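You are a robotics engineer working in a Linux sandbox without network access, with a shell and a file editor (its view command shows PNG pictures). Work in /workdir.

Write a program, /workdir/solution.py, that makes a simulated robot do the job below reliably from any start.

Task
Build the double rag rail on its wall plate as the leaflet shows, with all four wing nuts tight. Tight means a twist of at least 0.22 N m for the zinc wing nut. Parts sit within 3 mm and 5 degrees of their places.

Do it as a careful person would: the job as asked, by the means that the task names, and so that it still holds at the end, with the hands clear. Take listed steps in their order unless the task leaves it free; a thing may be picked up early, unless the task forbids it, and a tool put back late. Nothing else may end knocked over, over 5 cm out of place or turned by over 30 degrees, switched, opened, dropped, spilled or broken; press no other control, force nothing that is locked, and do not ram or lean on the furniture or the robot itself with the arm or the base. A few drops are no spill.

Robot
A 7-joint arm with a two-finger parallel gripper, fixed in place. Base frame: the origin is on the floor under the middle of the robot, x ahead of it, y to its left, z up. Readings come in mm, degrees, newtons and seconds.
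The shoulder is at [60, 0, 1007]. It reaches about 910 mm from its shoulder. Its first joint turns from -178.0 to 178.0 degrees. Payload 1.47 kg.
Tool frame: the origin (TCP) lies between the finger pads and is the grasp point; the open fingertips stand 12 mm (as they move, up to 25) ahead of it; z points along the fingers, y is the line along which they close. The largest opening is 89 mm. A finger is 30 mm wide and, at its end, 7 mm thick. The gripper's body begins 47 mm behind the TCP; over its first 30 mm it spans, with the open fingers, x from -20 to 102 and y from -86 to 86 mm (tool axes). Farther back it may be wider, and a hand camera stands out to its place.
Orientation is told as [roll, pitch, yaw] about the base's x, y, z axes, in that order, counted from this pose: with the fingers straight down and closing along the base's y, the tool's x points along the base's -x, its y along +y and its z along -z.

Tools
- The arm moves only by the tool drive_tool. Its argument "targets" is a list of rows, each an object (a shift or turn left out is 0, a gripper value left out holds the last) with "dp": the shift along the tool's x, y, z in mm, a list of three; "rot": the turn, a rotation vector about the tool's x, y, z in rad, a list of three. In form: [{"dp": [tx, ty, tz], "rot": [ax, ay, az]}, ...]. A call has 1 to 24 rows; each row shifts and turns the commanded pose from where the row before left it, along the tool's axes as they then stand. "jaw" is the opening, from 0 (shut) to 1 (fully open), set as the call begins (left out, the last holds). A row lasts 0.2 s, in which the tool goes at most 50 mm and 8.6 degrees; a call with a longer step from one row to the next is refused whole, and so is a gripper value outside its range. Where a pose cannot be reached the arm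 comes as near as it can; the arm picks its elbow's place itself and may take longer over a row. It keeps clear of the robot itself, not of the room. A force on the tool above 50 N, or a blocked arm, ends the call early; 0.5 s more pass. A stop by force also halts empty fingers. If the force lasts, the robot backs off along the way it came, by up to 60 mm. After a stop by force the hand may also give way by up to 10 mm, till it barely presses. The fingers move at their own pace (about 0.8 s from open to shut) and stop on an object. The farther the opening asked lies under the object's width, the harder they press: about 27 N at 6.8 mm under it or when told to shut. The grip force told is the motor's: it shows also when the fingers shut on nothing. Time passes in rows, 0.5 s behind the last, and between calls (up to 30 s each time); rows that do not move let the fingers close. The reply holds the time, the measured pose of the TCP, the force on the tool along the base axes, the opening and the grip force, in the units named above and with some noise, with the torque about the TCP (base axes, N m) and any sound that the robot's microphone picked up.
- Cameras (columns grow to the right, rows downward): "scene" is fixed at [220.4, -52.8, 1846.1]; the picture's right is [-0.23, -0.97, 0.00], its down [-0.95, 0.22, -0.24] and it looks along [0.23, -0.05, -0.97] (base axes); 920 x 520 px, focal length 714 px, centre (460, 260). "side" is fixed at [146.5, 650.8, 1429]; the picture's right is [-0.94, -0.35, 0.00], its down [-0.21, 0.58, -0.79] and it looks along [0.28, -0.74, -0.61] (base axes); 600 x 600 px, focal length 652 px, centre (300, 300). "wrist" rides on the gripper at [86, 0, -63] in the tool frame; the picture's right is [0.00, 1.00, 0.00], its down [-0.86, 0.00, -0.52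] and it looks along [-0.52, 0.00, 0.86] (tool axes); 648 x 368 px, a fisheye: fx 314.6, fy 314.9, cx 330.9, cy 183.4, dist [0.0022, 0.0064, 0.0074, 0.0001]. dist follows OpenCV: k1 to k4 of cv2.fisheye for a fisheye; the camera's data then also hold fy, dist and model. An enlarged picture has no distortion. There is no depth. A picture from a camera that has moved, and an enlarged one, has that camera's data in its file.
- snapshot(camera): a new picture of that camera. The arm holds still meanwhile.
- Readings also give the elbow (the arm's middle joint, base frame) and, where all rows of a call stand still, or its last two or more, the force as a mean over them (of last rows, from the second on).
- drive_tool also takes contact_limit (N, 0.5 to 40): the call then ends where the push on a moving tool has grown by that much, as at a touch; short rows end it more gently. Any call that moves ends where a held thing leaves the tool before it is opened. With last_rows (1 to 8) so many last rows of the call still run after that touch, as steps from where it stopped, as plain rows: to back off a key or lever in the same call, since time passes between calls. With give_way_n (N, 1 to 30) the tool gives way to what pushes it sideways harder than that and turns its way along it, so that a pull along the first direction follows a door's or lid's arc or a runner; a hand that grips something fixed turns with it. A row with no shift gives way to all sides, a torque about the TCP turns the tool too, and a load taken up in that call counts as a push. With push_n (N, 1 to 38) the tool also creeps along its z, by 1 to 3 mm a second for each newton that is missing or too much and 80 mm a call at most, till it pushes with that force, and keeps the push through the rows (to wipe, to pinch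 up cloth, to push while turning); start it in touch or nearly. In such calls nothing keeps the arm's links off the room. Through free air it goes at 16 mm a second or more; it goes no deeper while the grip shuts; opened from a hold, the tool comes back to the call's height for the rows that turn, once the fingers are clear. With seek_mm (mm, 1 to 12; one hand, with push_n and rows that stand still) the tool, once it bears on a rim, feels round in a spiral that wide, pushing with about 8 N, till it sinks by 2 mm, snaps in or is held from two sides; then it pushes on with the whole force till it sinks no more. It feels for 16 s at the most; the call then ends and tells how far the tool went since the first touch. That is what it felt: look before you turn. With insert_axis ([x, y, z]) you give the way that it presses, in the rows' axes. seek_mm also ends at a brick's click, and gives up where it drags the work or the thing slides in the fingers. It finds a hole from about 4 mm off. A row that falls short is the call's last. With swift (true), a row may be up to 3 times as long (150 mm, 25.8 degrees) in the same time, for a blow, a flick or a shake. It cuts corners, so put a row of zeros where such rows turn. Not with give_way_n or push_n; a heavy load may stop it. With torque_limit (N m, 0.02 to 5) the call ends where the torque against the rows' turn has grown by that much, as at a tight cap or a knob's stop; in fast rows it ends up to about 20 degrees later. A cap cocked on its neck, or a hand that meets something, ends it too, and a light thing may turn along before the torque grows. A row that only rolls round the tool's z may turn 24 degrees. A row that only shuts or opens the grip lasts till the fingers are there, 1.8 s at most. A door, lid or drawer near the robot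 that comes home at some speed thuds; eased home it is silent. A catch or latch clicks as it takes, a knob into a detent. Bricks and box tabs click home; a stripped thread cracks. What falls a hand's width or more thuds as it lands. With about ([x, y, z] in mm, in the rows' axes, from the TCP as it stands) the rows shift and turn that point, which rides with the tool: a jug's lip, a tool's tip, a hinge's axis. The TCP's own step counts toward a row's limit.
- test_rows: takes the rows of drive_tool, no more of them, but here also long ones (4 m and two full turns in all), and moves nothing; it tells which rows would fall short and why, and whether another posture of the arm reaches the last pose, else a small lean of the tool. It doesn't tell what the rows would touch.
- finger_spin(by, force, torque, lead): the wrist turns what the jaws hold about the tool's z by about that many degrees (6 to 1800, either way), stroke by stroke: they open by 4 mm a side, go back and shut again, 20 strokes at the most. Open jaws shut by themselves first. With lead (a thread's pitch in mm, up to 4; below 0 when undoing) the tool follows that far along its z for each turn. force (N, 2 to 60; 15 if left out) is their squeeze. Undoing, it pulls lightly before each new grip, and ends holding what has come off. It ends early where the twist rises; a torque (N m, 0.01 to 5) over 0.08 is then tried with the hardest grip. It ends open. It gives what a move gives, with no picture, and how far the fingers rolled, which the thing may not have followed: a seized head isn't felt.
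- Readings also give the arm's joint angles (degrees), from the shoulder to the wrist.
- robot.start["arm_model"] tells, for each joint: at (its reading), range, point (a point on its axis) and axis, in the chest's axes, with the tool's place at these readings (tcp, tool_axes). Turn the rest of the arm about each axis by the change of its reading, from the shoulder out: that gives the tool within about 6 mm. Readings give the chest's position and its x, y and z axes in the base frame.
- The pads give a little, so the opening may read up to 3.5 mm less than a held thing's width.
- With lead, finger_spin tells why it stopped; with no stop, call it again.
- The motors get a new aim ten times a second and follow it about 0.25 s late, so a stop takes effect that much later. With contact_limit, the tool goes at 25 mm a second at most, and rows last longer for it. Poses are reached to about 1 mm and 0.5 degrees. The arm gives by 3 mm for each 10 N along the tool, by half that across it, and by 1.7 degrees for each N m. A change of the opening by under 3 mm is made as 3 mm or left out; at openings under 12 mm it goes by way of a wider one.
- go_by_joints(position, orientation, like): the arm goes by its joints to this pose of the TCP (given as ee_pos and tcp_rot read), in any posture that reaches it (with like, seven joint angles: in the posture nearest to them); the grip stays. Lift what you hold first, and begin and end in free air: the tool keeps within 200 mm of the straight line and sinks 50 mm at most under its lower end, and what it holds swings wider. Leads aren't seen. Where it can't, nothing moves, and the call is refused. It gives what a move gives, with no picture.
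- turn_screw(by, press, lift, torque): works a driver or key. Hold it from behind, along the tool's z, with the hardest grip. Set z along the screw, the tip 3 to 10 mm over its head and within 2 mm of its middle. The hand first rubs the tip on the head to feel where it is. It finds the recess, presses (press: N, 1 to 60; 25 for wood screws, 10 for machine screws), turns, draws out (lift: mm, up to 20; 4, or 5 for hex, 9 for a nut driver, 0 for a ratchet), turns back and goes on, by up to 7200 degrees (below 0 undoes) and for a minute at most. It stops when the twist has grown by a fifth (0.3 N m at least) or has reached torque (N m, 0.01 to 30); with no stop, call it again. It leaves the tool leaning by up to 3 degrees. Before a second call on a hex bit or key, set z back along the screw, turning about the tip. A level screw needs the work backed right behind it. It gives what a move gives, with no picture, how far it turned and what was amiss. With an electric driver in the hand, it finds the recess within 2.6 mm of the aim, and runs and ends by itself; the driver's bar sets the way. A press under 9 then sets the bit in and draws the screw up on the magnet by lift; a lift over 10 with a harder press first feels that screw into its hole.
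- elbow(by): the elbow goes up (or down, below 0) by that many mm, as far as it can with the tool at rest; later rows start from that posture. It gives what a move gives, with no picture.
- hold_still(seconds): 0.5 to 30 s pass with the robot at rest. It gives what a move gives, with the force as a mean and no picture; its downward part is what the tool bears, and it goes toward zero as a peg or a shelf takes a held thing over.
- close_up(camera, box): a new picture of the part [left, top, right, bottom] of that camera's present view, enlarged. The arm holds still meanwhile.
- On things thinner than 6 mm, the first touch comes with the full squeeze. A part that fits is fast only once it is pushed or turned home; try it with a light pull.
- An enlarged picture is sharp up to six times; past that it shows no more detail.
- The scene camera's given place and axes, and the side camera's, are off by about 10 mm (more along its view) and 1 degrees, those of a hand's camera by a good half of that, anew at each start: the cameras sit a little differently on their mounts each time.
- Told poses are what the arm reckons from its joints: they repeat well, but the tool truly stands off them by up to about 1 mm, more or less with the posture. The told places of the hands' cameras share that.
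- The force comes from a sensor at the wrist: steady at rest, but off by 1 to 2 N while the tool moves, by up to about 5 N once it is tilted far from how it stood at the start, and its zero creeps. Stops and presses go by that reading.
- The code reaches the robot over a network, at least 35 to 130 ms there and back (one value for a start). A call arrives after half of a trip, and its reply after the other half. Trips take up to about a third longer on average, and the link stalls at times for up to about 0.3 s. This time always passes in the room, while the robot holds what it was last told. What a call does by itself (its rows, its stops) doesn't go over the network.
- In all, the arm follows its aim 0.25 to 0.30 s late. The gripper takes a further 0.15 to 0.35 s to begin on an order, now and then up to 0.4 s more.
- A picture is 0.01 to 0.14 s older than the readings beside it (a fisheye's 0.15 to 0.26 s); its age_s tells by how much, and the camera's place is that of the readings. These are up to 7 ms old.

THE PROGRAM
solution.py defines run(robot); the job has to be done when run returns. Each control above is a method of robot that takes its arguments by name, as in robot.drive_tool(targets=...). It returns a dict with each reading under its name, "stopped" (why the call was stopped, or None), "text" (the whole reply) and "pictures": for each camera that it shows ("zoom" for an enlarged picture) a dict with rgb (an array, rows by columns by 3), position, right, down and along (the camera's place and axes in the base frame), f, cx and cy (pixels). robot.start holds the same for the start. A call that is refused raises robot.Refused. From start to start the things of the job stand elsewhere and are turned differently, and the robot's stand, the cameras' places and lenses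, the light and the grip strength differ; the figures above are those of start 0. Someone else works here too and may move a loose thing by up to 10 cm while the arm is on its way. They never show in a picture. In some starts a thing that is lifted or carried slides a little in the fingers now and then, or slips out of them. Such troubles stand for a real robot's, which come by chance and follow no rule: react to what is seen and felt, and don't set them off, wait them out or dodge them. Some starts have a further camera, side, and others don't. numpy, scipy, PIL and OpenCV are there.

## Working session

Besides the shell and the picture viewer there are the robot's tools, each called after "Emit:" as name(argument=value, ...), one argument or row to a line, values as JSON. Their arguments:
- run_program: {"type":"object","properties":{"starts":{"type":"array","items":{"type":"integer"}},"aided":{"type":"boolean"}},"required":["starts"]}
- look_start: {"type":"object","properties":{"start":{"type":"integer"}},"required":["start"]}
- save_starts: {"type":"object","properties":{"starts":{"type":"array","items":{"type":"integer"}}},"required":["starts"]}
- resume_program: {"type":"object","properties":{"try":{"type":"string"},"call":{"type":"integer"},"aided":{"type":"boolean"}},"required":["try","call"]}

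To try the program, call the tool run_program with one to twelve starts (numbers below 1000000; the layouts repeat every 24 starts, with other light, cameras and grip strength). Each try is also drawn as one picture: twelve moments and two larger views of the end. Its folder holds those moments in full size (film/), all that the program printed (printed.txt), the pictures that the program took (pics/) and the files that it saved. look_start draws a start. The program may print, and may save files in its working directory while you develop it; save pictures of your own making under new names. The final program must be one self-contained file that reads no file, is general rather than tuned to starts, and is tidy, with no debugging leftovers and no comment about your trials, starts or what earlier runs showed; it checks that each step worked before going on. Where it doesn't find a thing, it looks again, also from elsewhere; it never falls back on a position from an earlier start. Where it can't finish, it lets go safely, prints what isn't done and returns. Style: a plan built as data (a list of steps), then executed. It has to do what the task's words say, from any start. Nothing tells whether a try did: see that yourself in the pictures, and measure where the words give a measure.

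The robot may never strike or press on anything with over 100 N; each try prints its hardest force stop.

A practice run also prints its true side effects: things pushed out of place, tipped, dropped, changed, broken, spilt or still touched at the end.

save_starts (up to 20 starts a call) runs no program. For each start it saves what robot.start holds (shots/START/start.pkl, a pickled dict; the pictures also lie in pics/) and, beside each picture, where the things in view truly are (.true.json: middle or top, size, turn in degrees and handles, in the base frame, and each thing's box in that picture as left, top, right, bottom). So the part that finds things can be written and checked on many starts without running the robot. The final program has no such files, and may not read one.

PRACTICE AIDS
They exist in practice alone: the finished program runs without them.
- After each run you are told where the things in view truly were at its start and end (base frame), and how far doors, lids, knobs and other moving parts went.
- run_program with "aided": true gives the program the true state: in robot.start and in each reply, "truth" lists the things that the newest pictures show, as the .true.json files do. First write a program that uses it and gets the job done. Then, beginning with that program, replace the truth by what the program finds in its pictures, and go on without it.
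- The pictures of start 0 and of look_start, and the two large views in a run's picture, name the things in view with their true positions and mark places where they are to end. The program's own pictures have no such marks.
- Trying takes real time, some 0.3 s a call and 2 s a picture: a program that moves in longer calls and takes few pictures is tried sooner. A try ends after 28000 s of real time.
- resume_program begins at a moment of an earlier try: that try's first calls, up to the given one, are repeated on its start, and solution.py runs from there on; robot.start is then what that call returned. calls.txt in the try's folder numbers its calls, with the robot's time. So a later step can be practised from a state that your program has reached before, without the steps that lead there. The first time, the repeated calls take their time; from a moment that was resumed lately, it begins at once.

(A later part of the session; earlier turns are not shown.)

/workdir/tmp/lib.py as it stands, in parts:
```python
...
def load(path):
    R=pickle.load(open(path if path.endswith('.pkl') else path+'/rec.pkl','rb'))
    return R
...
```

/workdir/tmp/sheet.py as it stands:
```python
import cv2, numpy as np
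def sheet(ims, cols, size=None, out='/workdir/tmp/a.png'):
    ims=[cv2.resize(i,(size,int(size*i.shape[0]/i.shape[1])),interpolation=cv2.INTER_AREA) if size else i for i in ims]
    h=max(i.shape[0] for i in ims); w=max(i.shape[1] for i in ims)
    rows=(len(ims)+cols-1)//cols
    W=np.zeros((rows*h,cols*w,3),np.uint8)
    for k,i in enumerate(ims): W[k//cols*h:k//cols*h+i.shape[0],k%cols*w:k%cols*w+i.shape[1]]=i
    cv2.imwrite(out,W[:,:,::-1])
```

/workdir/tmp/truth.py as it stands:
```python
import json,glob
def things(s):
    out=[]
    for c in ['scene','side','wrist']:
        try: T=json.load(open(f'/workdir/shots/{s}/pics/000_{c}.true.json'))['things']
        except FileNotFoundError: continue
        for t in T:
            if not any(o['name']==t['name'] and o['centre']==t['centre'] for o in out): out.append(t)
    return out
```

```bash
cd /workdir; cat src/85_nut.py src/88_plan.py src/45_eye.py src/30_fit.py
```

```text
# ---------------------------------------------------------------------------
# The wing nuts
# ---------------------------------------------------------------------------

SPIN_OPENING = 46.0     # the fingers swing clear of the wings
HUB_GRIP = 17.5         # how high the TCP stands over the middle of a nut held by its hub
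CAUGHT = 9.5            # a nut that stands less high over its seat has dropped onto the thread
SNUG, TIGHT = 0.12, 0.36    # N m


class Fitter(Builder):
    def nut_is_upright(self):
        return (angle_between(self.grip[:3, 2], -Z) < 5 and norm(self.grip[:2, 3]) < 2) or None

    def swing_room(self, spot):
        """The lowest and the highest heading of the camera between which to turn the nut at this spot."""
        place = apply(self.scene.plate, [*spot, NUT.level + HUB_GRIP + 2])
        angles = self.radial(place) + np.arange(-160, 161, 10)
        hand = hand_points(round(SPIN_OPENING))[0]
        costs = [self.arm.strain(T) + max(0, 40 - self.scene.over_clutter(apply(T, hand)).min()) / 25
                 for T in (upright_tool(place, angle) for angle in angles)]
        return cheapest((max(costs[i:i + n + 1]) + np.mean(costs[i:i + n + 1]) / 10 + extra, angles[[i, i + n]])
                        for n, extra in ((18, 0), (9, 0.3)) for i in range(len(angles) - n))[0]

    def camera_heading(self):
        """Counted on from straight out, so that it does not wrap within the wrist's range."""
        return self.radial(self.arm.aim[:3, 3]) + self.arm.polar(self.arm.aim)[5]

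    def screw(self, by, step, axis=None, **options):
        """Turns the tool clockwise round an upright axis, following the thread down; tells whether it got there."""
        start = self.arm.aim
        axis = start[:3, 3] if axis is None else axis
        return self.arm.drive([shift(-Z * THREAD_PITCH * angle / 360) @ turn(-Z * angle, axis) @ start
                               for angle in np.linspace(0, by, 1 + math.ceil(by / step))[1:]], **options)

    def start_nut(self, spot):
        """Sets a nut on a stud and gives it its first turn; a light pull tells that it has caught."""
        if self.scene.built_at(NUT, spot):
            return
        arm = self.arm
        low, high = self.swing_room(spot)
        self.fetch(NUT, self.nut_is_upright)
        wings = (inv(self.scene.plate) @ upright_tool(None, high) @ self.grip)[:3, 0]
        seat = shift([*spot, NUT.level]) @ turn(Z * heading(wings))
        for offset in FEELERS:
            aim = shift(offset) @ seat
            self.line_up(aim)
            if angle_between(self.grip[:3, 2], -Z) > 10:
                break
            height = 5 + self.lower(self.tool_for(aim, 5), slow=20, limit=4.0)
            LOG("touch", f"{low:.0f} {high:.0f}", height, inv(self.scene.plate @ seat) @ arm.pose @ self.grip)
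            if height < CAUGHT:
                self.screw(high - low, 8.0, (arm.aim @ self.grip)[:3, 3], torque_limit=SNUG)
            short = self.lower(shift(Z * 5) @ arm.aim, limit=3.0)
            LOG("pull", f"{arm.opening}", short, inv(self.scene.plate @ seat) @ arm.pose @ self.grip)
            self.check_grip()
            if short > 2.5:
                self.let_go(6.0, built=True)
                return
        raise Setback("the wing nut does not catch the thread")

    def sight_nut(self, nut, spot, camera_heading):
        """Looks from just above how high a nut stands on its stud and how it is turned; returns its height."""
        seat = self.scene.plate @ shift([*spot, NUT.level])
        above = upright_tool(seat[:3, 3] + Z * (HUB_GRIP + 45), camera_heading)
        self.travel(self.lifted(above))
        self.arm.jaws(SPIN_OPENING)
        self.sight_plate(math.copysign(1, spot[0]))
        seat = self.scene.plate @ shift([*spot, NUT.level])
        view = self.look_at(seat[:3, 3] + Z * 4, 26, nut)
        guesses = [seat @ shift(Z * z) @ turn(Z * yaw) for z in (1, 4, 7) for yaw in range(0, 180, 12)]
        seen, score = search(NUT.shape, guesses, [view], 0, 10, slack=(0.4, 0.4, 4, 0.5, 0.5, 15))
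        LOG("nut", "", score, inv(seat) @ seen, [view], NUT.shape, None, seen)
        if score < FAIR_FIT:
            self.scene.parts.remove(nut)
            raise Setback("the wing nut is not on its stud")
        height = seen[2, 3] - seat[2, 3]
        nut.pose = shift(seat[:3, 3] + Z * height) @ turn(Z * heading(seen[:3, 0]))
        return height

    def regrip(self, nut, low, high):
        """Swings the open fingers back and shuts them on a nut: on its hub if there is room, else on its wing tips."""
        arm, wings = self.arm, heading(nut.pose[:3, 0])
        hub, either = (high + 5 - (high + 5 - wings) % period for period in (180, 90))
        place = nut.place * [1, 1, 0] + Z * (max(nut.place[2], self.scene.plate[2, 3] + NUT.level + 1.5) + HUB_GRIP)
        start, goal = self.camera_heading(), hub if hub > low + 30 else either
        arm.reckon()
        above = place + Z * 16 if arm.aim[2, 3] > place[2] + 16 else place
        arm.drive(straight(arm.aim, upright_tool(above, start), 15.0) + [
            upright_tool(above, angle) for angle in np.linspace(start, goal, 2 + int(abs(goal - start) / 24))[1:]])
        if above is not place:
            arm.trim(upright_tool(above, goal))
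            if self.lower(upright_tool(place, goal), limit=5.0) > 2:
                raise Setback("the fingers met something beside the wing nut")
        zero = arm.reply["ft_torque"][2]
        arm.jaws(0)
        if arm.opening < 10:
            raise Setback("the fingers missed the wing nut")
        return zero

    def stroke(self, nut, low, zero, snug):
        """Turns a gripped nut on, briskly while it runs free. Returns the last twist felt."""
        arm, twist = self.arm, 0.0
        start = self.camera_heading()
        slow_until = start - 30 if snug else math.inf
        while twist < TIGHT and self.camera_heading() > low + 2:
            if self.camera_heading() > slow_until:
                self.screw(4, 2)
            else:
                far = nut.place[2] > self.scene.plate[2, 3] + NUT.level + 2.5
                if not self.screw(self.camera_heading() - low, 24 if far else 12, torque_limit=SNUG):
                    slow_until = self.camera_heading() - 20
            twist = arm.reply["ft_torque"][2] - zero
            if twist > TIGHT:
                arm.rest()
                twist = min(twist, arm.reply["ft_torque"][2] - zero)
            if twist > SNUG:
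                slow_until = self.camera_heading() - 20
            LOG("stroke", f"w {arm.opening} F {arm.reply['contact_force']} h {self.camera_heading():.0f} nut {nut.place[2] - self.scene.plate[2, 3] - NUT.level:.1f} tool {arm.pose[2, 3] - self.scene.plate[2, 3] - NUT.level - HUB_GRIP:.1f}", twist, shift(arm.pose[:3, 3] - nut.place))
        by = start - self.camera_heading()
        nut.pose = shift(-Z * THREAD_PITCH * by / 360) @ turn(-Z * by, nut.place) @ nut.pose
        return twist

    def tighten(self, spot):
        """Runs a nut down its stud and tightens it until the wrist feels twist enough."""
        if not self.scene.built_at(NUT, spot):
            self.start_nut(spot)
        nut = self.scene.built_at(NUT, spot)
        low, high = self.swing_room(spot)
        height = self.sight_nut(nut, spot, np.clip(self.camera_heading(), low, high))
        twist = TIGHT if height < 2.0 else 0.0
        for _ in range(math.ceil((max(height, 0) + 2.5) / THREAD_PITCH * 360 / (high - low)) + 2):
            twist = self.stroke(nut, low, self.regrip(nut, low, high), twist > SNUG)
            self.arm.jaws(SPIN_OPENING)
            if twist >= TIGHT:
                break
        else:
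            raise Setback("the wing nut does not come tight")
        if self.sight_nut(nut, spot, self.camera_heading()) > 3.0:
            raise Setback("the wing nut is fast, but stands too high")


# ---------------------------------------------------------------------------
# The plan
# ---------------------------------------------------------------------------

TRIES = 8
FEET = {"left": (-STUD_X, 0), "right": (STUD_X, 0)}
GROOVES = {"far": (0, GROOVE_Y), "near": (0, -GROOVE_Y)}
STUDS = {f"{row} {side}": (x, y) for side, (x, _) in FEET.items() for row, y in (("near", -STUD_Y), ("far", STUD_Y))}

PLAN = [
    ("find the wall plate and the parts", Fitter.get_bearings),
    *((f"put on the {side} spacer block", Fitter.install, SPACER, spot) for side, spot in FEET.items()),
    *((f"put on the {side} lower saddle", Fitter.install, SADDLE, spot) for side, spot in FEET.items()),
    *((f"lay in the {row} rail bar", Fitter.install, BAR, spot) for row, spot in GROOVES.items()),
    *((f"put on the {side} upper clamp", Fitter.install, CLAMP, spot) for side, spot in FEET.items()),
    *((f"put on the {side} steel strap", Fitter.install, STRAP, spot) for side, spot in FEET.items()),
    *((f"centre the {row} rail bar", Fitter.centre_bar, spot) for row, spot in GROOVES.items()),
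    *((f"screw on the {stud} wing nut", Fitter.tighten, spot) for stud, spot in STUDS.items()),
    *((f"check that the {stud} wing nut is still tight", Fitter.tighten, spot) for stud, spot in STUDS.items()),
]


def carry_out(fitter, name, action, *arguments):
    """Tries a step until it works, with a new look at the table after each setback; tells whether it did."""
    fitter.tried.clear()
    for attempt in range(TRIES):
        try:
            if attempt:
                fitter.recover()
            action(fitter, *arguments)
            return True
        except (Setback, fitter.arm.robot.Refused) as trouble:
            print(f"Could not {name}: {trouble}.")
            LOG("!!!", f"{name}: {trouble}", 0, np.eye(4))
    return False


def run(robot):
    fitter = Fitter(robot)
    steps = list(PLAN)
    try:
        while steps and carry_out(fitter, *steps[0]):
            del steps[0]
    finally:
        fitter.stand_clear()
        print("Not done: " + "; ".join(step[0] for step in steps) + "." if steps else
              "The rag rail is built, and all four wing nuts are tight.")
# ---------------------------------------------------------------------------
# The camera on the hand
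# ---------------------------------------------------------------------------

class Eye:
    """Takes enlarged wrist pictures, and knows where the camera sits on the tool."""

    def __init__(self, arm):
        self.arm = arm
        self.lens = arm.robot.start["pictures"]["wrist"]
        self.told_mount = self.mount = inv(arm.pose) @ camera_pose(self.lens)

    def fisheye_pixel(self, slope):
        t = math.atan(norm(slope))
        bent = t * (1 + sum(k * t ** (2 * i + 2) for i, k in enumerate(self.lens["dist"])))
        return [self.lens["cx"], self.lens["cy"]] + unit(slope) * bent * [self.lens["f"], self.lens["fy"]]

    def look(self, points, pad, solids=()):
        """A view that takes in the points and pad mm round them."""
        self.arm.rest()
        tool = self.arm.pose
        q = apply(inv(tool @ self.mount), np.atleast_2d(points))
        depth = np.maximum(q[:, 2:], 30.0)
        low, high = ((q[:, :2] - pad) / depth).min(0), ((q[:, :2] + pad) / depth).max(0)
        middle, half = (low + high) / 2, np.array([max(*(high - low) / 2, 0.17), 0])
        height, width = self.lens["rgb"].shape[:2]
        left = int(np.clip(self.fisheye_pixel(middle - half)[0], 0, width - 60))
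        right = int(np.clip(self.fisheye_pixel(middle + half)[0], left + 60, width))
        row = int(np.clip(self.fisheye_pixel(middle)[1], 4, height - 4))
        picture = self.arm.robot.close_up(camera="wrist", box=[left, row - 4, right, row + 4])["pictures"]["zoom"]
        return View(picture, tool, self.mount, [*hand_shape(self.arm.opening).solids_at(tool), *solids])

    def station(self, point, distance, camera_heading, lean=(0, 0, 0)):
        """The tool's pose from which the camera has the point straight ahead."""
        T = turn(lean) @ upright_tool(None, camera_heading)
        return shift(point - apply(T @ self.mount, Z * distance)) @ T

    def overhead(self, point, distance, camera_heading):
        """The station from which the camera looks straight down."""
        lean = np.cross(bearing(camera_heading), Z) * angle_between(self.mount[:3, 2], Z)
        return self.station(point, distance, camera_heading, lean)

    def calibrate(self, sightings, marks):
        """Sets the camera's mount so that all sightings of one thing at rest agree.

        A sighting is (the tool's pose, the thing's pose in the camera's frame), and marks are points
        of the thing. Returns the thing's pose and how far each sighting is off it.
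        """
        first = sightings[0][0] @ self.mount @ sightings[0][1]

        def misses(x):
            mount, places = moved(self.told_mount, x[:6]), apply(moved(first, x[6:]), marks)
            return np.array([apply(tool @ mount @ seen, marks) - places for tool, seen in sightings])

        def residuals(x):
            return np.concatenate([misses(x).ravel(), x[:6] / [10, 10, 10, 1.5, 1.5, 1.5]])

        x = least_squares(residuals, np.zeros(12), loss="soft_l1", f_scale=0.5).x
        self.mount = moved(self.told_mount, x[:6])
        return moved(first, x[6:]), norm(misses(x), axis=2).mean(1)


# ---------------------------------------------------------------------------
# Pictures, and fitting shapes to their edges
# ---------------------------------------------------------------------------

FINE = (3.0, 2.0, 1.4, 0.9, 0.6)    # how far (mm) a fit looks for edges, round by round


def camera_pose(picture):
    axes = np.column_stack([picture["right"], picture["down"], picture["along"]])
    return pose(Rotation.from_matrix(axes).as_matrix(), picture["position"])


class View:
    """A picture without distortion, with its camera's pose and the solids known to block the sight."""

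    def __init__(self, picture, tool, mount, solids):
        self.tool, self.camera = tool, tool @ mount
        self.f, self.centre = picture["f"], np.array([picture["cx"], picture["cy"]]) - 0.5
        self.rgb = cv2.GaussianBlur(picture["rgb"].astype(np.float32), (0, 0), 0.7)
        self.tone = np.sqrt(self.rgb + 4.0)
        self.size = np.array(self.rgb.shape[1::-1])
        self.solids = [solid for solid in solids if self.takes_in(solid.corners)]

    def takes_in(self, points):
        px = self.pixels(points)
        return np.all(px.max(0) > 0) and np.all(px.min(0) < self.size)

    def pixels(self, points):
        q = apply(inv(self.camera), points)
        return q[..., :2] / np.maximum(q[..., 2:], 1e-3) * self.f + self.centre

    def shows(self, points, margin=3):
        px = self.pixels(points)
        inside = np.all((px > margin) & (px < self.size - 1 - margin), axis=1)
        inside[inside] = ~hidden(points[inside], self.solids, self.camera[:3, 3])
        return inside

    def sample(self, image, px):
        px = px.astype(np.float32)
        return cv2.remap(image, px[..., 0], px[..., 1], cv2.INTER_LINEAR, borderMode=cv2.BORDER_REPLICATE)

    def visible_edges(self, shape, T):
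        eye = apply(inv(T), self.camera[:3, 3])
        points, tangents = shape.edges_from(eye)
        world = apply(T, points)
        seen = ~hidden(points, shape.solids, eye) & self.shows(world)
        seen &= norm(np.cross(tangents, unit(eye - points)), axis=1) > 0.25
        return world[seen], tangents[seen] @ T[:3, :3].T

    def edge_maps(self):
        """For eight directions, how near each pixel of a picture a third the size is to an edge across them."""
        small = cv2.resize(self.tone, None, fx=1 / 3, fy=1 / 3, interpolation=cv2.INTER_AREA)
        dx, dy = cv2.Sobel(small, -1, 1, 0, scale=0.25), cv2.Sobel(small, -1, 0, 1, scale=0.25)
        maps = np.array([norm(dx * math.cos(a) + dy * math.sin(a), axis=2) for a in np.arange(8) * math.pi / 8])
        strongest = maps.max(0) + 1e-6
        ridge = np.maximum(strongest - 0.6 * cv2.blur(strongest, (7, 7)) - 0.1, 0)
        maps = (maps / strongest) ** 8 * ridge / (ridge + 0.3)
        return np.array([cv2.GaussianBlur(cv2.dilate(m, np.ones((3, 3))), (0, 0), 1.0) for m in maps])

    def slide(self, shape, T, radius):
        """Slides the shape across the picture by up to radius mm to where its edges match best.

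        Returns the match (0 to 1) and the new pose.
        """
        points, tangents = self.visible_edges(shape, T)
        if len(points) < 20:
            return 0.0, T
        px = self.pixels(points)
        along = self.pixels(points + 0.1 * tangents) - px
        direction = np.round(np.arctan2(-along[:, 0], along[:, 1]) * 8 / math.pi).astype(int) % 8
        cell = 3 * apply(inv(self.camera), points)[:, 2].mean() / self.f
        steps = np.arange(-int(radius / cell / 2), int(radius / cell / 2) + 1) * 2
        columns, rows = (np.clip(np.round((px[:, i, None] - 1) / 3).astype(int) + steps, 0,
                                 self.edge_maps.shape[2 - i] - 1) for i in (0, 1))
        match = self.edge_maps[direction[:, None, None], rows[:, :, None], columns[:, None, :]].mean(0)
        row, column = np.unravel_index(match.argmax(), match.shape)
        way = self.camera[:3, :2] @ steps[[column, row]] * cell
        return float(match.max()), shift(way) @ T

    def find_edges(self, points, tangents, reach):
        """Looks across each edge sample for steps in the picture, up to reach mm to either side.

        Returns the steps' offsets (pixels) and strengths (0 to 1), and how each sample's own
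        offset grows as it moves in the base frame.
        """
        px = self.pixels(points)
        along = unit(self.pixels(points + 0.1 * tangents) - px)
        across = along[:, ::-1] * [1, -1]
        gain = np.column_stack([np.sum((self.pixels(points + 0.1 * a) - px) * across, 1) * 10 for a in (X, Y, Z)])
        half = int(reach * np.median(norm(gain, axis=1))) + 4
        steps = np.arange(-half, half + 1)
        track = px[:, None] + steps[None, :, None] * across[:, None]
        profile = sum(self.sample(self.tone, track + k * along[:, None]) for k in (-3, -1.5, 0, 1.5, 3)) / 5
        slope = norm(profile[:, 2:] - profile[:, :-2], axis=2)
        left, mid, right = slope[:, :-2], slope[:, 1:-1], slope[:, 2:]
        peaks = np.where((mid >= left) & (mid > right), mid, 0)
        offsets = steps[2:-2] + 0.5 * (left - right) / np.minimum(left - 2 * mid + right, -1e-6)
        best = np.argsort(-peaks, axis=1)[:, :5]
        peaks, offsets = np.take_along_axis(peaks, best, 1), np.take_along_axis(offsets, best, 1)
        floor = 2.0 * np.percentile(slope, 30) + 0.05
        excess = np.maximum(peaks - floor, 0)
        return np.where(peaks > 0, offsets, 0), excess / (excess + 0.25), gain


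def settle_on_edges(jacobian, offsets, strengths, spread, prior, pull):
    """The small motion that lays edge samples on the steps found, by annealed soft matching."""
    motion = np.zeros(jacobian.shape[1])
    for sigma in np.geomspace(max(spread, 1.0), max(spread / 4, 0.8), 8):
        miss = offsets - (jacobian @ motion)[:, None]
        weight = strengths * np.exp(-0.5 * (miss / sigma) ** 2)
        weight /= weight.sum(1, keepdims=True) + 0.15
        total = weight.sum(1)
        motion = np.linalg.solve(jacobian.T @ (jacobian * total[:, None]) / sigma ** 2 + prior,
                                 jacobian.T @ (weight * offsets).sum(1) / sigma ** 2 + prior @ pull)
    miss = offsets - (jacobian @ motion)[:, None]
    return motion, float(np.mean((strengths * np.exp(-0.5 * (miss / 1.2) ** 2)).max(1)))


def motion_jacobian(points, gain, pivot):
    return np.hstack([gain, np.cross(points - pivot, gain) * math.pi / 180])


def moved(T, motion):
    return shift(motion[:3]) @ turn(motion[3:6], T[:3, 3]) @ T


def fit(shape, guess, views, reaches=FINE, slack=(20, 20, 20, 20, 20, 20)):
    """The pose near guess at which the shape's edges lie on the pictures' edges, and a score of 0 to 1.

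    slack tells how far the pose may stray: mm along, then degrees about, the base's x, y and z.
    """
    T, score = guess, 0.0
    prior = np.diag(8.0 / np.square(slack))
    for reach in reaches:
        found = []
        for view in views:
            points, tangents = view.visible_edges(shape, T)
            if len(points) >= 10:
                offsets, strengths, gain = view.find_edges(points, tangents, reach)
                found.append((motion_jacobian(points, gain, T[:3, 3]), offsets, strengths))
        if not found:
            return T, 0.0
        jacobian, offsets, strengths = (np.vstack(part) for part in zip(*found))
        spread = 0.5 * reach * np.median(norm(jacobian[:, :3], axis=1))
        back = np.concatenate([guess[:3, 3] - T[:3, 3], rotation_of(guess @ inv(T))])
        motion, score = settle_on_edges(jacobian, offsets, strengths, spread, prior, back)
        T = moved(T, motion)
    return T, score


def sighted(shape, T, views, radius):
    """Slides the shape across each view; returns the mean match and the pose where the lines of sight meet."""
    matrix, vector, total = 1e-3 * np.eye(3), 1e-3 * T[:3, 3], 0.0
    for view in views:
        match, slid = view.slide(shape, T, radius)
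        sight = unit(slid[:3, 3] - view.camera[:3, 3])
        across = np.eye(3) - np.outer(sight, sight)
        matrix, vector, total = matrix + match * across, vector + match * across @ slid[:3, 3], total + match
    return total / len(views), pose(T[:3, :3], np.linalg.solve(matrix, vector))


def search(shape, guesses, views, radius, keep=4, reaches=FINE, **options):
    """The best fit, as (pose, score), from the likeliest of the guesses, which may be radius mm off."""
    slid = sorted((sighted(shape, T, views, radius) for T in guesses), key=lambda found: -found[0])
    return max((fit(shape, T, views, reaches, **options) for _, T in slid[:keep]), key=lambda found: found[1])


def along_sight(T, view, offsets):
    """The pose moved away from the camera by each of the offsets."""
    return [shift(view.camera[:3, 2] * offset) @ T for offset in offsets]
```

```bash
cd /workdir; ls runs/021_start10 | head -30; cat tmp/ctx.sh tmp/sum.sh mkd.sh mkr.sh; cat src/d_full.py src/d_res.py; grep -n '!!!' runs/021_start10/log.txt | cut -c1-200; tail -5 runs/021_start10/calls.txt | cut -c1-300
```

```text
L001_examine.jpg
L002_examine.jpg
L003_examine.jpg
L004_examine.jpg
L005_examine.jpg
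L006_examine.jpg
L007_examine.jpg
L008_examine.jpg
L009_examine.jpg
L010_examine.jpg
L011_examine.jpg
L012_examine.jpg
L013_examine.jpg
L014_examine.jpg
L016_hover.jpg
L018_held.jpg
L019_held.jpg
L020_plate.jpg
L023_check.jpg
L025_hover.jpg
L027_held.jpg
L030_examine.jpg
L032_hover.jpg
L034_held.jpg
L035_held.jpg
L036_plate.jpg
L039_check.jpg
L041_hover.jpg
calls.txt
film
#!/bin/bash
# ctx.sh RUNDIR before [max]  : log lines before each setback
sed 's/| ft_torque[^|]*//; s/| grip_force[^|]*//; s/; the commanded pose.*//; s/ 0.00 \[0. 0. 0.\] \[0. 0. 0.\]//; s/  */ /g; s/the force on the tool changed by as much as was asked/F/; s/drive_tool//; s/contact_//g' /workdir/runs/$1/log.txt | grep -v -E ' stroke |checkpoint' | grep -B$2 '!!!' | cut -c1-210 | head -${3:-60}
#!/bin/bash
# short summary of a run's logs
for d in /workdir/runs/$1*; do echo "== $(basename $d) $(grep '#####' $d/log.txt | tail -1 | cut -c7-120) | touches $(grep ' touch ' $d/log.txt | awk '{printf "%s ", $7}')"; grep -E '!!!|Traceback|Error|pressed' $d/log.txt | sed 's/ 0.00 \[.*//' | cut -c1-170; done
#!/bin/bash
cd /workdir; ./mk.sh $(cd src; ls [1-8][0-9]_*.py) dev_log.py "$@"
#!/bin/bash
# mkr.sh RUN TAG files...
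cd /workdir; python3 - "$1" "$2" <<'P'
import sys,zlib,base64,pickle,glob
d=glob.glob(f'runs/{sys.argv[1]}*')[0]
b=open(f'{d}/state_{sys.argv[2]}.pkl','rb').read(); print(d,'call',pickle.loads(b)['calls'])
open('src/dev_state.py','w').write('import zlib\nSTATE = pickle.loads(zlib.decompress(base64.b64decode(%r)))\n'%base64.b64encode(zlib.compress(b)).decode())
P
shift; shift; ./mkd.sh dev_state.py "$@"
_run, _carry = run, carry_out
def carry_out(fitter, name, action, *arguments):
    ok = _carry(fitter, name, action, *arguments)
    i = [s[0] for s in PLAN].index(name)
    SAY('#####', i, name, ok, 't', DEV['t'], 'cpu', round(time.process_time()))
    if ok: CHECKPOINT(fitter, str(i))
    return ok
def run(robot):
    try:
        _run(Counted(robot))
    except Exception:
        SAY(traceback.format_exc()); print(traceback.format_exc()[-400:])
def run(robot):
    B = RESTORE(Fitter, Counted(robot), STATE)
    try:
        for step in PLAN[FIRST:LAST]:
            if not carry_out(B, *step): break
        B.stand_clear()
    except Exception:
        SAY(traceback.format_exc()); print(traceback.format_exc()[-400:])
50: 42 c248 t322 !!! put on the left lower saddle: the fingers met something beside the lower saddle 0.00 [0. 0. 0.] [0. 0. 0.]
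51: 43 c257 t325 !!! put on the left lower saddle: no place to look from is in reach 0.00 [0. 0. 0.] [0. 0. 0.]
52: 44 c266 t328 !!! put on the left lower saddle: no place to look from is in reach 0.00 [0. 0. 0.] [0. 0. 0.]
53: 45 c275 t331 !!! put on the left lower saddle: no place to look from is in reach 0.00 [0. 0. 0.] [0. 0. 0.]
54: 46 c284 t334 !!! put on the left lower saddle: no place to look from is in reach 0.00 [0. 0. 0.] [0. 0. 0.]
55: 47 c293 t337 !!! put on the left lower saddle: no place to look from is in reach 0.00 [0. 0. 0.] [0. 0. 0.]
56: 48 c302 t340 !!! put on the left lower saddle: no place to look from is in reach 0.00 [0. 0. 0.] [0. 0. 0.]
57: 49 c311 t343 !!! put on the left lower saddle: no place to look from is in reach 0.00 [0. 0. 0.] [0. 0. 0.]
311 343.9 s test_rows
312 345.0 s hold_still
313 345.8 s drive_tool
314 346.9 s drive_tool
315 347.7 s drive_tool
```

```bash
cd /workdir; python3 - <<'E'
import pickle
s=pickle.load(open('shots/0/start.pkl','rb'))
print(s.keys())
for k,v in s['arm_model'].items(): print(k,v)
E
ls src; cat tmp/lib.py
```

```text
dict_keys(['stopped', 'text', 't', 'ee_pos', 'tcp_rot', 'contact_force', 'ft_torque', 'gripper_width', 'grip_force', 'joint angles', 'elbow', 'chest position', 'chest axes', 'pictures', 'arm_model'])
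at [-70.69, -14.81, 0.2, 119.12, 0.01, 75.73, 109.58]
range [[-175.0, 175.0], [-116.0, 118.0], [-175.0, 175.0], [-3.0, 181.0], [-175.0, 175.0], [-95.0, 178.0], [-175.0, 175.0]]
point [[60.0, 0.0, 0.0], [60.0, 0.0, 0.0], [35.2, 70.7, 283.3], [52.2, 22.8, 296.7], [169.4, -308.1, 287.1], [169.4, -308.1, 287.1], [194.7, -379.6, 190.0]]
axis [[0.0, 0.0, 1.0], [0.9438, 0.3307, 0.0], [-0.0845, 0.2412, 0.9668], [0.9426, 0.3339, -0.0009], [0.3233, -0.9134, -0.2473], [0.9426, 0.3338, -0.0007], [-0.0009, 0.0006, -1.0]]
slides [False, False, False, False, False, False, False]
tcp [194.5, -379.6, 40.2]
tool_axes [[-1.0, 0.0014, 0.0009], [0.0014, 1.0, 0.0006], [-0.0009, 0.0006, -1.0]]
10_math.py
20_shape.py
25_parts.py
30_fit.py
40_arm.py
45_eye.py
50_map.py
60_scene.py
70_work.py
72_find.py
75_grasp.py
77_handle.py
80_build.py
85_nut.py
88_plan.py
base0.py
cam0.py
d_full.py
d_res.py
d_rng.py
dev_log.py
dev_rec.py
dev_state.py
dev_util.py
e1.py
e10.py
e11.py
e2.py
e3.py
e4.py
e5.py
e6.py
e7.py
e8.py
e9.py
import sys, pickle, glob, time, os
sys.path.insert(0,'/workdir/tmp')
from sheet import sheet
from truth import things
for f in sorted(glob.glob('/workdir/src/[1-8][0-9]_*.py')): exec(compile(open(f).read(),f,'exec'))
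np.set_printoptions(precision=2,suppress=True,linewidth=200)
def draw(view, items, gain=1.3):
    im=np.clip(view.rgb*gain,0,255).astype(np.uint8).copy()
    for shape,T in items:
        p,_=view.visible_edges(shape,T)
        for u in view.pixels(p): cv2.circle(im,(int(u[0]*16),int(u[1]*16)),16,(0,255,255),-1,cv2.LINE_AA,4)
    return im
def label(im,t):
    cv2.putText(im,t,(5,28),cv2.FONT_HERSHEY_SIMPLEX,0.9,(255,255,0),2); return im
def true_board(s):
    S=[np.array(t['centre']) for t in things(s%24) if t['name']=='steel strap']; u=unit(S[0]-S[1]); m=(S[0]+S[1])/2
    v=np.cross(Z,u); v*=np.sign(v@m); return frame(m+72*v-Z*11,Z,np.cross(v,Z))

def load(path):
    R=pickle.load(open(path if path.endswith('.pkl') else path+'/rec.pkl','rb'))
    return R
class FakeRobot:
    def __init__(s,start): s.start=start
def picture_of(R,i):
    p=dict(R['calls'][i][2]['pictures']['zoom']); p['rgb']=cv2.imdecode(p['rgb'],1); return p
def eye_of(R):
    A=Arm(FakeRobot(R['start'])); return A,Eye(A)
def view_of(R,note,E,blockers=()):
    i,tool,op=note[:3]
    return View(picture_of(R,i),tool,E.mount,[*hand_shape(op).solids_at(tool),*blockers])
def start_no(p): return int(p.rstrip('/').split('start')[-1])
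KINDS={k.name:k for k in KIT}
def scene_of(path):
    st=pickle.load(open(path,'rb')); s=Scene(st['board'],st['plate'],[Part(KINDS[n],T,b) for n,T,b in st['parts']],Chart(st['chart'],(1200,560),1.5),st['clutter'].astype(np.float32)); return s,st
```

```bash
cd /workdir; for s in 18 21 7 2 4; do echo == $s; grep -E ' (grasp|berth|short|shut|held|!!!) ' runs/021_start$s/log.txt | awk '/wing nut/{f=1} f' | grep -E -A0 'grasp|berth|!!!|shut' | sed 's/  */ /g' | cut -c1-150 | head -40; done
```

```text
== 18
165 c777 t1023 grasp open 45 width 37 bite 2.5 polar [415. -1. 778. -0. -9. 87.] 0.00 [ 4.5 -0. 20.9] [-74.3 -64.1 75.9]
167 c785 t1048 shut width 25.5 force 21.6 [-1.1, -0.9, 14.3] 0.00 [ 4.3 -3. 25.2] [-74. -65. 75.5]
--
169 c790 t1052 berth [456. 11. 782. -1. 8. 91.] 0.00 [501.1 89.4 757. ] [89.7 9. 9. ]
--
172 c804 t1070 grasp open 49 width 37 bite 5.5 polar [432. 10. 774. 0. -0. 35.] 0.00 [11.9 -0. 18.6] [-46.1 -45.9 81.3]
174 c811 t1088 shut width 38.0 force 21.6 [0.0, -0.6, 0.6] 0.00 [12.2 -0. 18.7] [-46.2 -46. 81.3]
--
176 c816 t1092 berth [450. 14. 780. -31. 0. 90.] 0.00 [497.2 107.1 757. ] [89.5 10.8 10.8]
--
179 c830 t1111 grasp open 45 width 37 bite 4.0 polar [452. 12. 774. 0. -0. -88.] 0.00 [-12.5 -0. 16.6] [56.2 76.2 56.8]
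181 c837 t1134 shut width 37.2 force 21.6 [-0.2, -0.6, 0.5] 0.00 [-12.6 -0.4 15.7] [56.4 77.2 55.8]
--
183 c842 t1138 berth [ 453. 14. 777. -71. 19. -104.] 0.00 [500.2 93.8 760.4] [ 3.2 -22.6 160. ]
--
186 c858 t1160 grasp open 28 width 16 bite 7.0 polar [450. 12. 776. 0. -0. -33.] 0.00 [-0. 0. 17.5] [-180. 0. -0.]
188 c865 t1178 shut width 16.0 force 22.1 [0.0, -0.8, 0.6] 0.00 [ 0.1 -0.9 17.5] [179.9 0. 0.4]
--
216 c960 t1329 grasp open 49 width 37 bite 6.25 polar [220. 28. 769. 1. 12. -28.] 0.00 [ 9. -0.5 19.6] [-78.2 75.3 -54.5]
218 c967 t1346 shut width 36.0 force 21.5 [-2.8, -0.4, 2.0] 0.00 [11.5 -2.1 18. ] [-76.8 74.5 -54.4]
--
220 c972 t1350 berth [444. 22. 776. 1. 3. -71.] 0.00 [482. 156.5 757. ] [89. 16. 16.]
--
223 c985 t1365 grasp open 45 width 37 bite 4.0 polar [450. 19. 774. 0. -0. -88.] 0.00 [-12.5 -0. 16.7] [56.3 76.1 57. ]
225 c992 t1388 shut width 37.2 force 21.3 [0.1, -0.5, 0.6] 0.00 [-12.5 0.6 15.9] [56.5 77.1 56.5]
--
227 c997 t1392 berth [ 453. 20. 777. -72. 19. -105.] 0.00 [486.4 144.2 760.4] [ 4.7 -23.1 166.5]
--
230 c1011 t1411 grasp open 28 width 16 bite 7.0 polar [454. 21. 776. -1. -2. 76.] 0.00 [ 0. 0. 17.5] [-180. -0. 0.]
232 c1018 t1428 shut width 16.0 force 22.2 [-0.3, -0.4, 0.5] 0.00 [ 0. 0.3 17.3] [-179. 0.7 0.3]
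--
262 c1112 t1582 grasp open 49 width 37 bite 6.25 polar [ 379. -61. 769. -28. 12. -113.] 0.00 [-4.1 0. 22.2] [ 91.5 -90.2 -52.8]
264 c1119 t1600 shut width 38.0 force 21.4 [-0.3, -0.1, 0.8] 0.00 [-4.4 0.9 22.4] [ 91.1 -89.3 -53. ]
--
266 c1124 t1604 berth [450. 12. 778. -24. 0. -90.] 0.00 [501.2 88.8 757.6] [-85.7 -8.5 9.2]
--
269 c1137 t1621 grasp open 45 width 37 bite 4.0 polar [450. 13. 774. 0. -0. 88.] 0.00 [-12.5 -0. 16.6] [-56.8 77. -56. ]
--
271 c1144 t1641 shut width 0.0 force 16.0 [-0.5, 0.0, 0.7] 0.00 [-13. 1.9 17. ] [-57.1 76.9 -56.6]
272 c1146 t1644 !!! screw on the far right wing nut: the fingers missed the wing nut 0.00 [0. 0. 0.] [0. 0. 0.]
== 21
108 c496 t649 berth [450. 86. 777. -76. 3. -92.] 0.00 [110.7 447. 759.5] [ 3.2 2.9 83.5]
--
111 c510 t670 grasp open 28 width 16 bite 7.0 polar [451. 84. 776. 0. 0. -0.] 0.00 [ 0. -0. 17.5] [ -0. -180. -0.]
113 c517 t687 shut width 16.1 force 27.7 [0.2, -0.7, 0.2] 0.00 [-0.3 0.1 16.7] [ 0.1 179.3 0.5]
--
145 c617 t846 grasp open 45 width 37 bite 7.0 polar [610. 70. 776. 0. -0. -56.] 0.00 [ 3.5 -0. 19.1] [68.9 69.1 69.3]
147 c624 t864 shut width 38.1 force 28.2 [-0.3, -0.3, -0.2] 0.00 [ 4.1 0.2 19.4] [70.3 69.7 69.6]
--
149 c629 t868 berth [450. 81. 777. -1. -0. 91.] 0.00 [125.9 445. 757. ] [-73.1 -63. 63. ]
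--
152 c642 t888 grasp open 49 width 37 bite 5.5 polar [450. 84. 774. 0. -0. 89.] 0.00 [-11.9 -0. 18.5] [-46.5 45.7 -81.5]
154 c649 t906 shut width 38.1 force 27.1 [-0.3, -0.3, 0.0] 0.00 [-11.5 0.4 18.7] [-46.2 45.3 -82.6]
--
156 c654 t910 berth [450. 84. 778. -29. -0. -91.] 0.00 [110.2 447.1 757.5] [72.2 64.5 64.5]
--
157 c655 t912 !!! screw on the far left wing nut: the arm did not get through: stopped in row 5: the held thing left the tool; the commanded pose is n
160 c689 t950 grasp open 49 width 37 bite 7.0 polar [382. 6. 776. 0. -0. 117.] 0.00 [-12.5 0. 18.8] [-68.4 69.5 -68.7]
162 c696 t969 shut width 38.1 force 27.9 [-0.6, -0.4, 0.0] 0.00 [-12.4 1. 18.5] [-69.9 69.6 -68.9]
--
164 c701 t974 berth [439. 12. 777. -53. -53. -48.] 0.00 [502.7 80.6 760.4] [14.6 8. 54.9]
--
167 c716 t995 grasp open 28 width 16 bite 7.0 polar [446. 10. 776. 0. -0. 49.] 0.00 [ 0. 0. 17.5] [ 0. -180. -0.]
169 c723 t1011 shut width 16.1 force 28.1 [-0.7, -0.3, 0.0] 0.00 [-1. 0.9 17.2] [ 0.4 179.4 0. ]
--
201 c818 t1169 grasp open 49 width 37 bite 6.25 polar [594. 29. 778. 1. -30. 1.] 0.00 [-4.1 -0. 22. ] [ 89.3 -91.2 -52. ]
203 c825 t1184 shut width 15.2 force 26.0 [-0.9, -0.9, 3.4] 0.00 [-5.6 -0.3 22.3] [ 91.1 -91.7 -50.9]
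204 c827 t1188 !!! screw on the near right wing nut: the fingers missed the wing nut 0.00 [0. 0. 0.] [0. 0. 0.]
207 c860 t1225 grasp open 49 width 37 bite 5.5 polar [440. 75. 774. 0. -0. 14.] 0.00 [-11.9 0. 18.4] [-45.6 46.7 -80.7]
209 c867 t1245 shut width 38.1 force 28.4 [-0.8, -0.1, 0.3] 0.00 [-11.7 0.1 18.1] [-47.8 47.2 -79.1]
--
211 c872 t1249 berth [450. 83. 778. -29. 0. -89.] 0.00 [116.3 446.4 757. ] [72.5 64. 64. ]
--
214 c885 t1267 grasp open 45 width 37 bite 4.0 polar [453. 81. 774. 0. -0. -87.] 0.00 [-12.5 -0. 17. ] [-79.7 60.1 -81. ]
216 c892 t1292 shut width 37.2 force 27.3 [-1.2, -0.1, 0.2] 0.00 [-12.2 -0.7 16.3] [-82. 60. -80.2]
--
218 c897 t1296 berth [447. 83. 777. -71. -19. -73.] 0.00 [128.7 444.6 760.4] [ 9.4 14.6 80. ]
--
221 c910 t1314 grasp open 28 width 16 bite 7.0 polar [449. 82. 776. -0. -0. -6.] 0.00 [ 0. -0. 17.5] [180. 0. -0.]
223 c917 t1331 shut width 16.1 force 28.3 [-1.1, 0.0, 0.4] 0.00 [ 1.1 0.3 16.4] [180. 0. 0.7]
--
== 7
121 c584 t745 berth [451. 18. 781. 12. 1. 87.] 0.00 [490.1 131.9 758.5] [ 0. 0. 17.1]
--
124 c597 t764 grasp open 28 width 16 bite 7.0 polar [450. 17. 776. -0. -1. -0.] 0.00 [ 0. -0. 17.5] [ -0. -180. 0.]
126 c604 t780 shut width 16.0 force 23.8 [-0.3, -0.2, -0.4] 0.00 [-0.1 0.7 17.1] [ 0.1 179.6 0.5]
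--
157 c698 t928 grasp open 49 width 37 bite 7.0 polar [684. -41. 775. 0. -0. 72.] 0.00 [-12.5 -0. 18.2] [-67.7 71.7 -66.2]
159 c705 t942 shut width 38.1 force 23.6 [-0.1, -0.1, -0.5] 0.00 [-13.1 -0.3 18.1] [-68.9 70. -67.6]
--
161 c710 t946 berth [450. 16. 779. -74. 2. -92.] 0.00 [495.3 113.4 760.4] [15.9 2.1 14.5]
--
164 c724 t966 grasp open 28 width 16 bite 7.0 polar [449. 15. 776. -0. -0. -0.] 0.00 [ 0. -0. 17.5] [180. -0. 0.]
166 c731 t982 shut width 16.0 force 23.8 [-0.3, 0.2, -0.4] 0.00 [ 0.5 0. 16.9] [-179.5 -0.2 -0.7]
--
199 c831 t1142 grasp open 49 width 37 bite 5.5 polar [469. -57. 776. 3. 10. -15.] 0.00 [-12.4 0. 21.3] [76.3 77.5 63.4]
201 c838 t1156 shut width 38.1 force 24.2 [-0.1, 0.1, -0.8] 0.00 [-13.1 0.5 22.4] [76.4 77.2 64.6]
--
203 c843 t1160 berth [ 455. 18. 778. -72. 22. -107.] 0.00 [493.5 120.1 759.1] [ -0. 6.3 -179.4]
--
206 c856 t1179 grasp open 28 width 16 bite 7.0 polar [449. 16. 776. 0. -0. -15.] 0.00 [ 0. 0. 17.5] [ 0. -180. 0.]
208 c863 t1196 shut width 16.0 force 24.0 [0.0, 0.0, -0.3] 0.00 [ 0.8 -0.5 16.3] [ -0.1 179.3 -0.2]
--
239 c953 t1344 grasp open 49 width 37 bite 7.0 polar [371. 13. 776. 0. -0. -29.] 0.00 [-12.5 0. 18.9] [-66.8 67.1 -70.6]
241 c960 t1359 shut width 38.1 force 23.8 [-0.2, -0.1, -0.2] 0.00 [-10.5 -1. 18.9] [-69.2 69.5 -68.9]
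--
243 c965 t1363 berth [450. 19. 776. -74. 2. -90.] 0.00 [489.9 132.3 760.4] [15.9 2.6 17. ]
--
246 c978 t1380 grasp open 28 width 16 bite 7.0 polar [448. 18. 776. -0. 0. 0.] 0.00 [ 0. -0. 17.5] [ 0. -180. -0.]
248 c985 t1396 shut width 16.0 force 23.8 [0.0, -0.1, -0.5] 0.00 [ 2.6 0.6 17.3] [ -0.9 179.7 -0. ]
--
250 c990 t1400 berth [ 450. 18. 776. -1. -0. -105.] 0.00 [488.5 136.9 758.5] [-0. 0. 92.8]
--
253 c1003 t1418 grasp open 28 width 16 bite 7.0 polar [447. 18. 776. -0. -1. 75.] 0.00 [ 0. 0. 17.5] [180. -0. 0.]
255 c1010 t1434 shut width 16.0 force 24.2 [-0.1, 0.1, -0.5] 0.00 [ 0.4 2.8 17. ] [-179.4 0.3 0.7]
== 2
107 c505 t663 berth [421. 33. 778. -72. -17. -79.] 0.00 [422.9 221.5 760.4] [15.1 6.4 46.1]
--
110 c518 t683 grasp open 28 width 16 bite 7.0 polar [423. 32. 776. -0. -1. 15.] 0.00 [ 0. 0. 17.5] [180. 0. 0.]
112 c525 t700 shut width 16.0 force 26.2 [-0.2, -0.1, 0.0] 0.00 [ 0.3 0.6 15.5] [-180. 0.1 -1.4]
--
144 c623 t862 grasp open 49 width 37 bite 5.5 polar [446. -52. 776. -7. 7. 43.] 0.00 [-12.4 0. 21.5] [76.8 77.1 63.8]
146 c630 t877 shut width 38.1 force 26.0 [-0.1, -0.3, 0.2] 0.00 [-13. -0.3 21.8] [76.3 76.8 63.7]
--
148 c635 t881 berth [450. -54. 777. 76. 3. 93.] 0.00 [ 336.3 -355.2 759.1] [ -3.7 1.8 -52.1]
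--
151 c648 t902 grasp open 28 width 16 bite 7.0 polar [451. -52. 776. 0. 0. -0.] 0.00 [ 0. 0. 17.5] [ -0. 180. 0.]
153 c655 t918 shut width 16.0 force 25.7 [-0.2, 0.2, -0.5] 0.00 [ 0.1 -0.6 17. ] [ -0.4 179.4 -0.2]
--
186 c753 t1078 grasp open 49 width 37 bite 5.5 polar [467. 31. 777. 13. -43. 17.] 0.00 [-4.8 -0. 23.8] [-101. -99.8 42.6]
188 c757 t1085 !!! screw on the near right wing nut: the wing nut is not where it was 0.00 [0. 0. 0.] [0. 0. 0.]
191 c798 t1128 grasp open 45 width 37 bite 4.0 polar [ 468. 31. 774. 0. -0. -163.] 0.00 [-12.5 0. 16.6] [56.6 76.8 56.1]
193 c806 t1155 shut width 37.2 force 25.8 [-0.3, 0.2, 0.5] 0.00 [-13.6 -0.8 16.5] [56.1 77.3 56.4]
--
195 c824 t1159 berth [439. -48. 779. -36. -65. -28.] 0.00 [ 354.3 -340.4 760.4] [ 6.5 -23.5 173.5]
--
198 c839 t1182 grasp open 28 width 16 bite 7.0 polar [454. -49. 776. -1. 1. 42.] 0.00 [ 0. 0. 17.5] [ -0. 180. 0.]
200 c847 t1200 shut width 16.0 force 26.3 [0.0, -0.2, -0.4] 0.00 [-1.1 0.5 16.7] [ 0. -179.8 -0.6]
--
202 c852 t1206 !!! screw on the near right wing nut: the arm did not get through: out of reach 0.00 [0. 0. 0.] [0. 0. 0.]
--
204 c857 t1209 berth [ 450. -49. 775. 1. 0. -105.] 0.00 [ 358.4 -336.8 758.6] [ 0. -0. 26.5]
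--
208 c901 t1268 grasp open 28 width 16 bite 7.0 polar [ 450. -49. 776. -1. 0. -105.] 0.00 [-0. 0. 17.5] [180. -0. 0.]
210 c909 t1290 shut width 16.0 force 25.7 [-0.1, 0.0, -0.4] 0.00 [-0.4 0.4 17.5] [-179.9 0.3 -0.8]
--
216 c940 t1325 !!! screw on the near right wing nut: the arm did not get through: out of reach 0.00 [0. 0. 0.] [0. 0. 0.]
--
218 c945 t1328 berth [451. -49. 776. 0. -1. -0.] 0.00 [ 357.6 -337.5 758.5] [ 0. 0. -48.6]
--
222 c988 t1386 grasp open 28 width 16 bite 7.0 polar [450. -49. 776. -0. 0. -0.] 0.00 [ 0. 0. 17.5] [ 0. -180. 0.]
224 c996 t1406 shut width 16.0 force 25.5 [-0.5, 0.0, -0.2] 0.00 [ 0.7 -0.3 18.1] [ 0.3 179.4 0.6]
--
226 c1001 t1413 !!! screw on the near right wing nut: the arm did not get through: out of reach 0.00 [0. 0. 0.] [0. 0. 0.]
--
228 c1006 t1416 berth [ 450. -49. 777. -1. 0. -105.] 0.00 [ 357.3 -337.8 758.5] [-0. 0. 26.3]
== 4
114 c515 t651 berth [475. 76. 778. -73. 2. -93.] 0.00 [188.1 457.4 759.6] [ 6.8 5.3 74.2]
--
117 c529 t672 grasp open 28 width 16 bite 7.0 polar [475. 75. 776. -0. 0. -1.] 0.00 [ 0. -0. 17.5] [-180. 0. -0.]
119 c536 t688 shut width 16.0 force 27.6 [0.0, -0.6, 0.3] 0.00 [ 0.3 -0.2 16.4] [-179.1 -0.2 -0.3]
--
153 c642 t849 grasp open 49 width 37 bite 5.5 polar [426. 22. 776. 10. 0. -90.] 0.00 [-12.4 0. 21.3] [-77.5 76.2 -64.8]
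155 c649 t866 shut width 38.0 force 27.4 [-0.2, -0.7, 0.1] 0.00 [-12.2 2.9 22.3] [-77.1 76.4 -64.3]
--
157 c654 t870 berth [474. 76. 779. -72. 1. -95.] 0.00 [189.8 456.9 759.6] [ 6.8 5.3 74. ]
--
160 c667 t889 grasp open 28 width 16 bite 7.0 polar [473. 74. 776. -0. -0. 3.] 0.00 [ 0. -0. 17.5] [ 0. 180. 0.]
162 c674 t905 shut width 16.0 force 27.1 [0.0, -0.6, 0.5] 0.00 [ 1.2 -0.5 17.5] [ -0.5 179.3 0.5]
--
198 c774 t1060 grasp open 49 width 37 bite 5.5 polar [479. 91. 766. -59. -9. -81.] 0.00 [-6. 0. 24.3] [-114. -111.7 26.6]
200 c778 t1070 !!! screw on the near right wing nut: the wing nut is not where it was 0.00 [0. 0. 0.] [0. 0. 0.]
203 c809 t1106 grasp open 26 width 18 bite 4.75 polar [402. 16. 775. -0. -0. 59.] 0.00 [-9. 0.8 27.1] [-89. 16.5 10.9]
--
205 c816 t1133 shut width 0.0 force 22.1 [-0.2, -0.2, 1.6] 0.00 [-11. -5.4 31.5] [-88.3 16.2 11.8]
206 c818 t1136 !!! screw on the near right wing nut: the fingers missed the wing nut 0.00 [0. 0. 0.] [0. 0. 0.]
209 c852 t1175 grasp open 27 width 19 bite 4.75 polar [406. 15. 775. -0. -0. 90.] 0.00 [-9. 0.5 27.2] [-89.1 15.5 12.8]
211 c860 t1199 shut width 14.4 force 28.0 [-0.1, -1.6, 2.1] 0.00 [-8.2 0.6 26.9] [-89.9 16. 11.6]
--
213 c865 t1203 berth [465. 19. 779. -2. 16. 3.] 0.00 [484.4 149.7 757.5] [91.1 9.3 21.4]
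--
216 c880 t1222 grasp open 45 width 37 bite 4.0 polar [459. 17. 774. 0. -0. -52.] 0.00 [-12.5 -0. 16.7] [-56.8 76.9 -56.1]
218 c887 t1246 shut width 37.2 force 28.4 [0.0, -0.6, 0.6] 0.00 [-13. 0.6 16.7] [-56.4 77.1 -56.9]
--
220 c892 t1250 berth [444. 22. 778. -66. -34. -64.] 0.00 [481. 158.8 760.4] [16.3 4.7 65.8]
--
223 c905 t1266 grasp open 28 width 16 bite 7.0 polar [450. 21. 776. 0. -0. 47.] 0.00 [ 0. -0. 17.5] [ -0. 180. 0.]
225 c912 t1282 shut width 16.0 force 28.3 [0.1, -0.3, 0.4] 0.00 [-0.6 -0.7 16.4] [ 0.5 179.6 -0. ]
--
260 c1010 t1433 grasp open 49 width 37 bite 5.5 polar [490. 93. 765. 0. -0. 88.] 0.00 [-11.9 -0. 18.7] [46.1 46.1 81.1]
262 c1017 t1450 shut width 38.0 force 28.3 [-0.2, -0.7, 0.3] 0.00 [-12.3 2.3 17.8] [46.6 48. 80.8]
--
263 c1020 t1454 !!! screw on the far right wing nut: the wing nut slipped out of the fingers 0.00 [0. 0. 0.] [0. 0. 0.]
266 c1060 t1491 grasp open 45 width 37 bite 4.0 polar [498. 86. 774. 0. -0. 143.] 0.00 [-12.5 -0. 16.7] [56.1 75.9 57.2]
268 c1067 t1512 shut width 37.2 force 27.6 [-0.6, -0.1, 1.1] 0.00 [-12.7 -0. 16.8] [56.5 76.5 56.5]
--
270 c1072 t1516 berth [443. 20. 778. -64. -37. -60.] 0.00 [487.1 141.7 760.4] [ -11.8 17.8 -146. ]
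```

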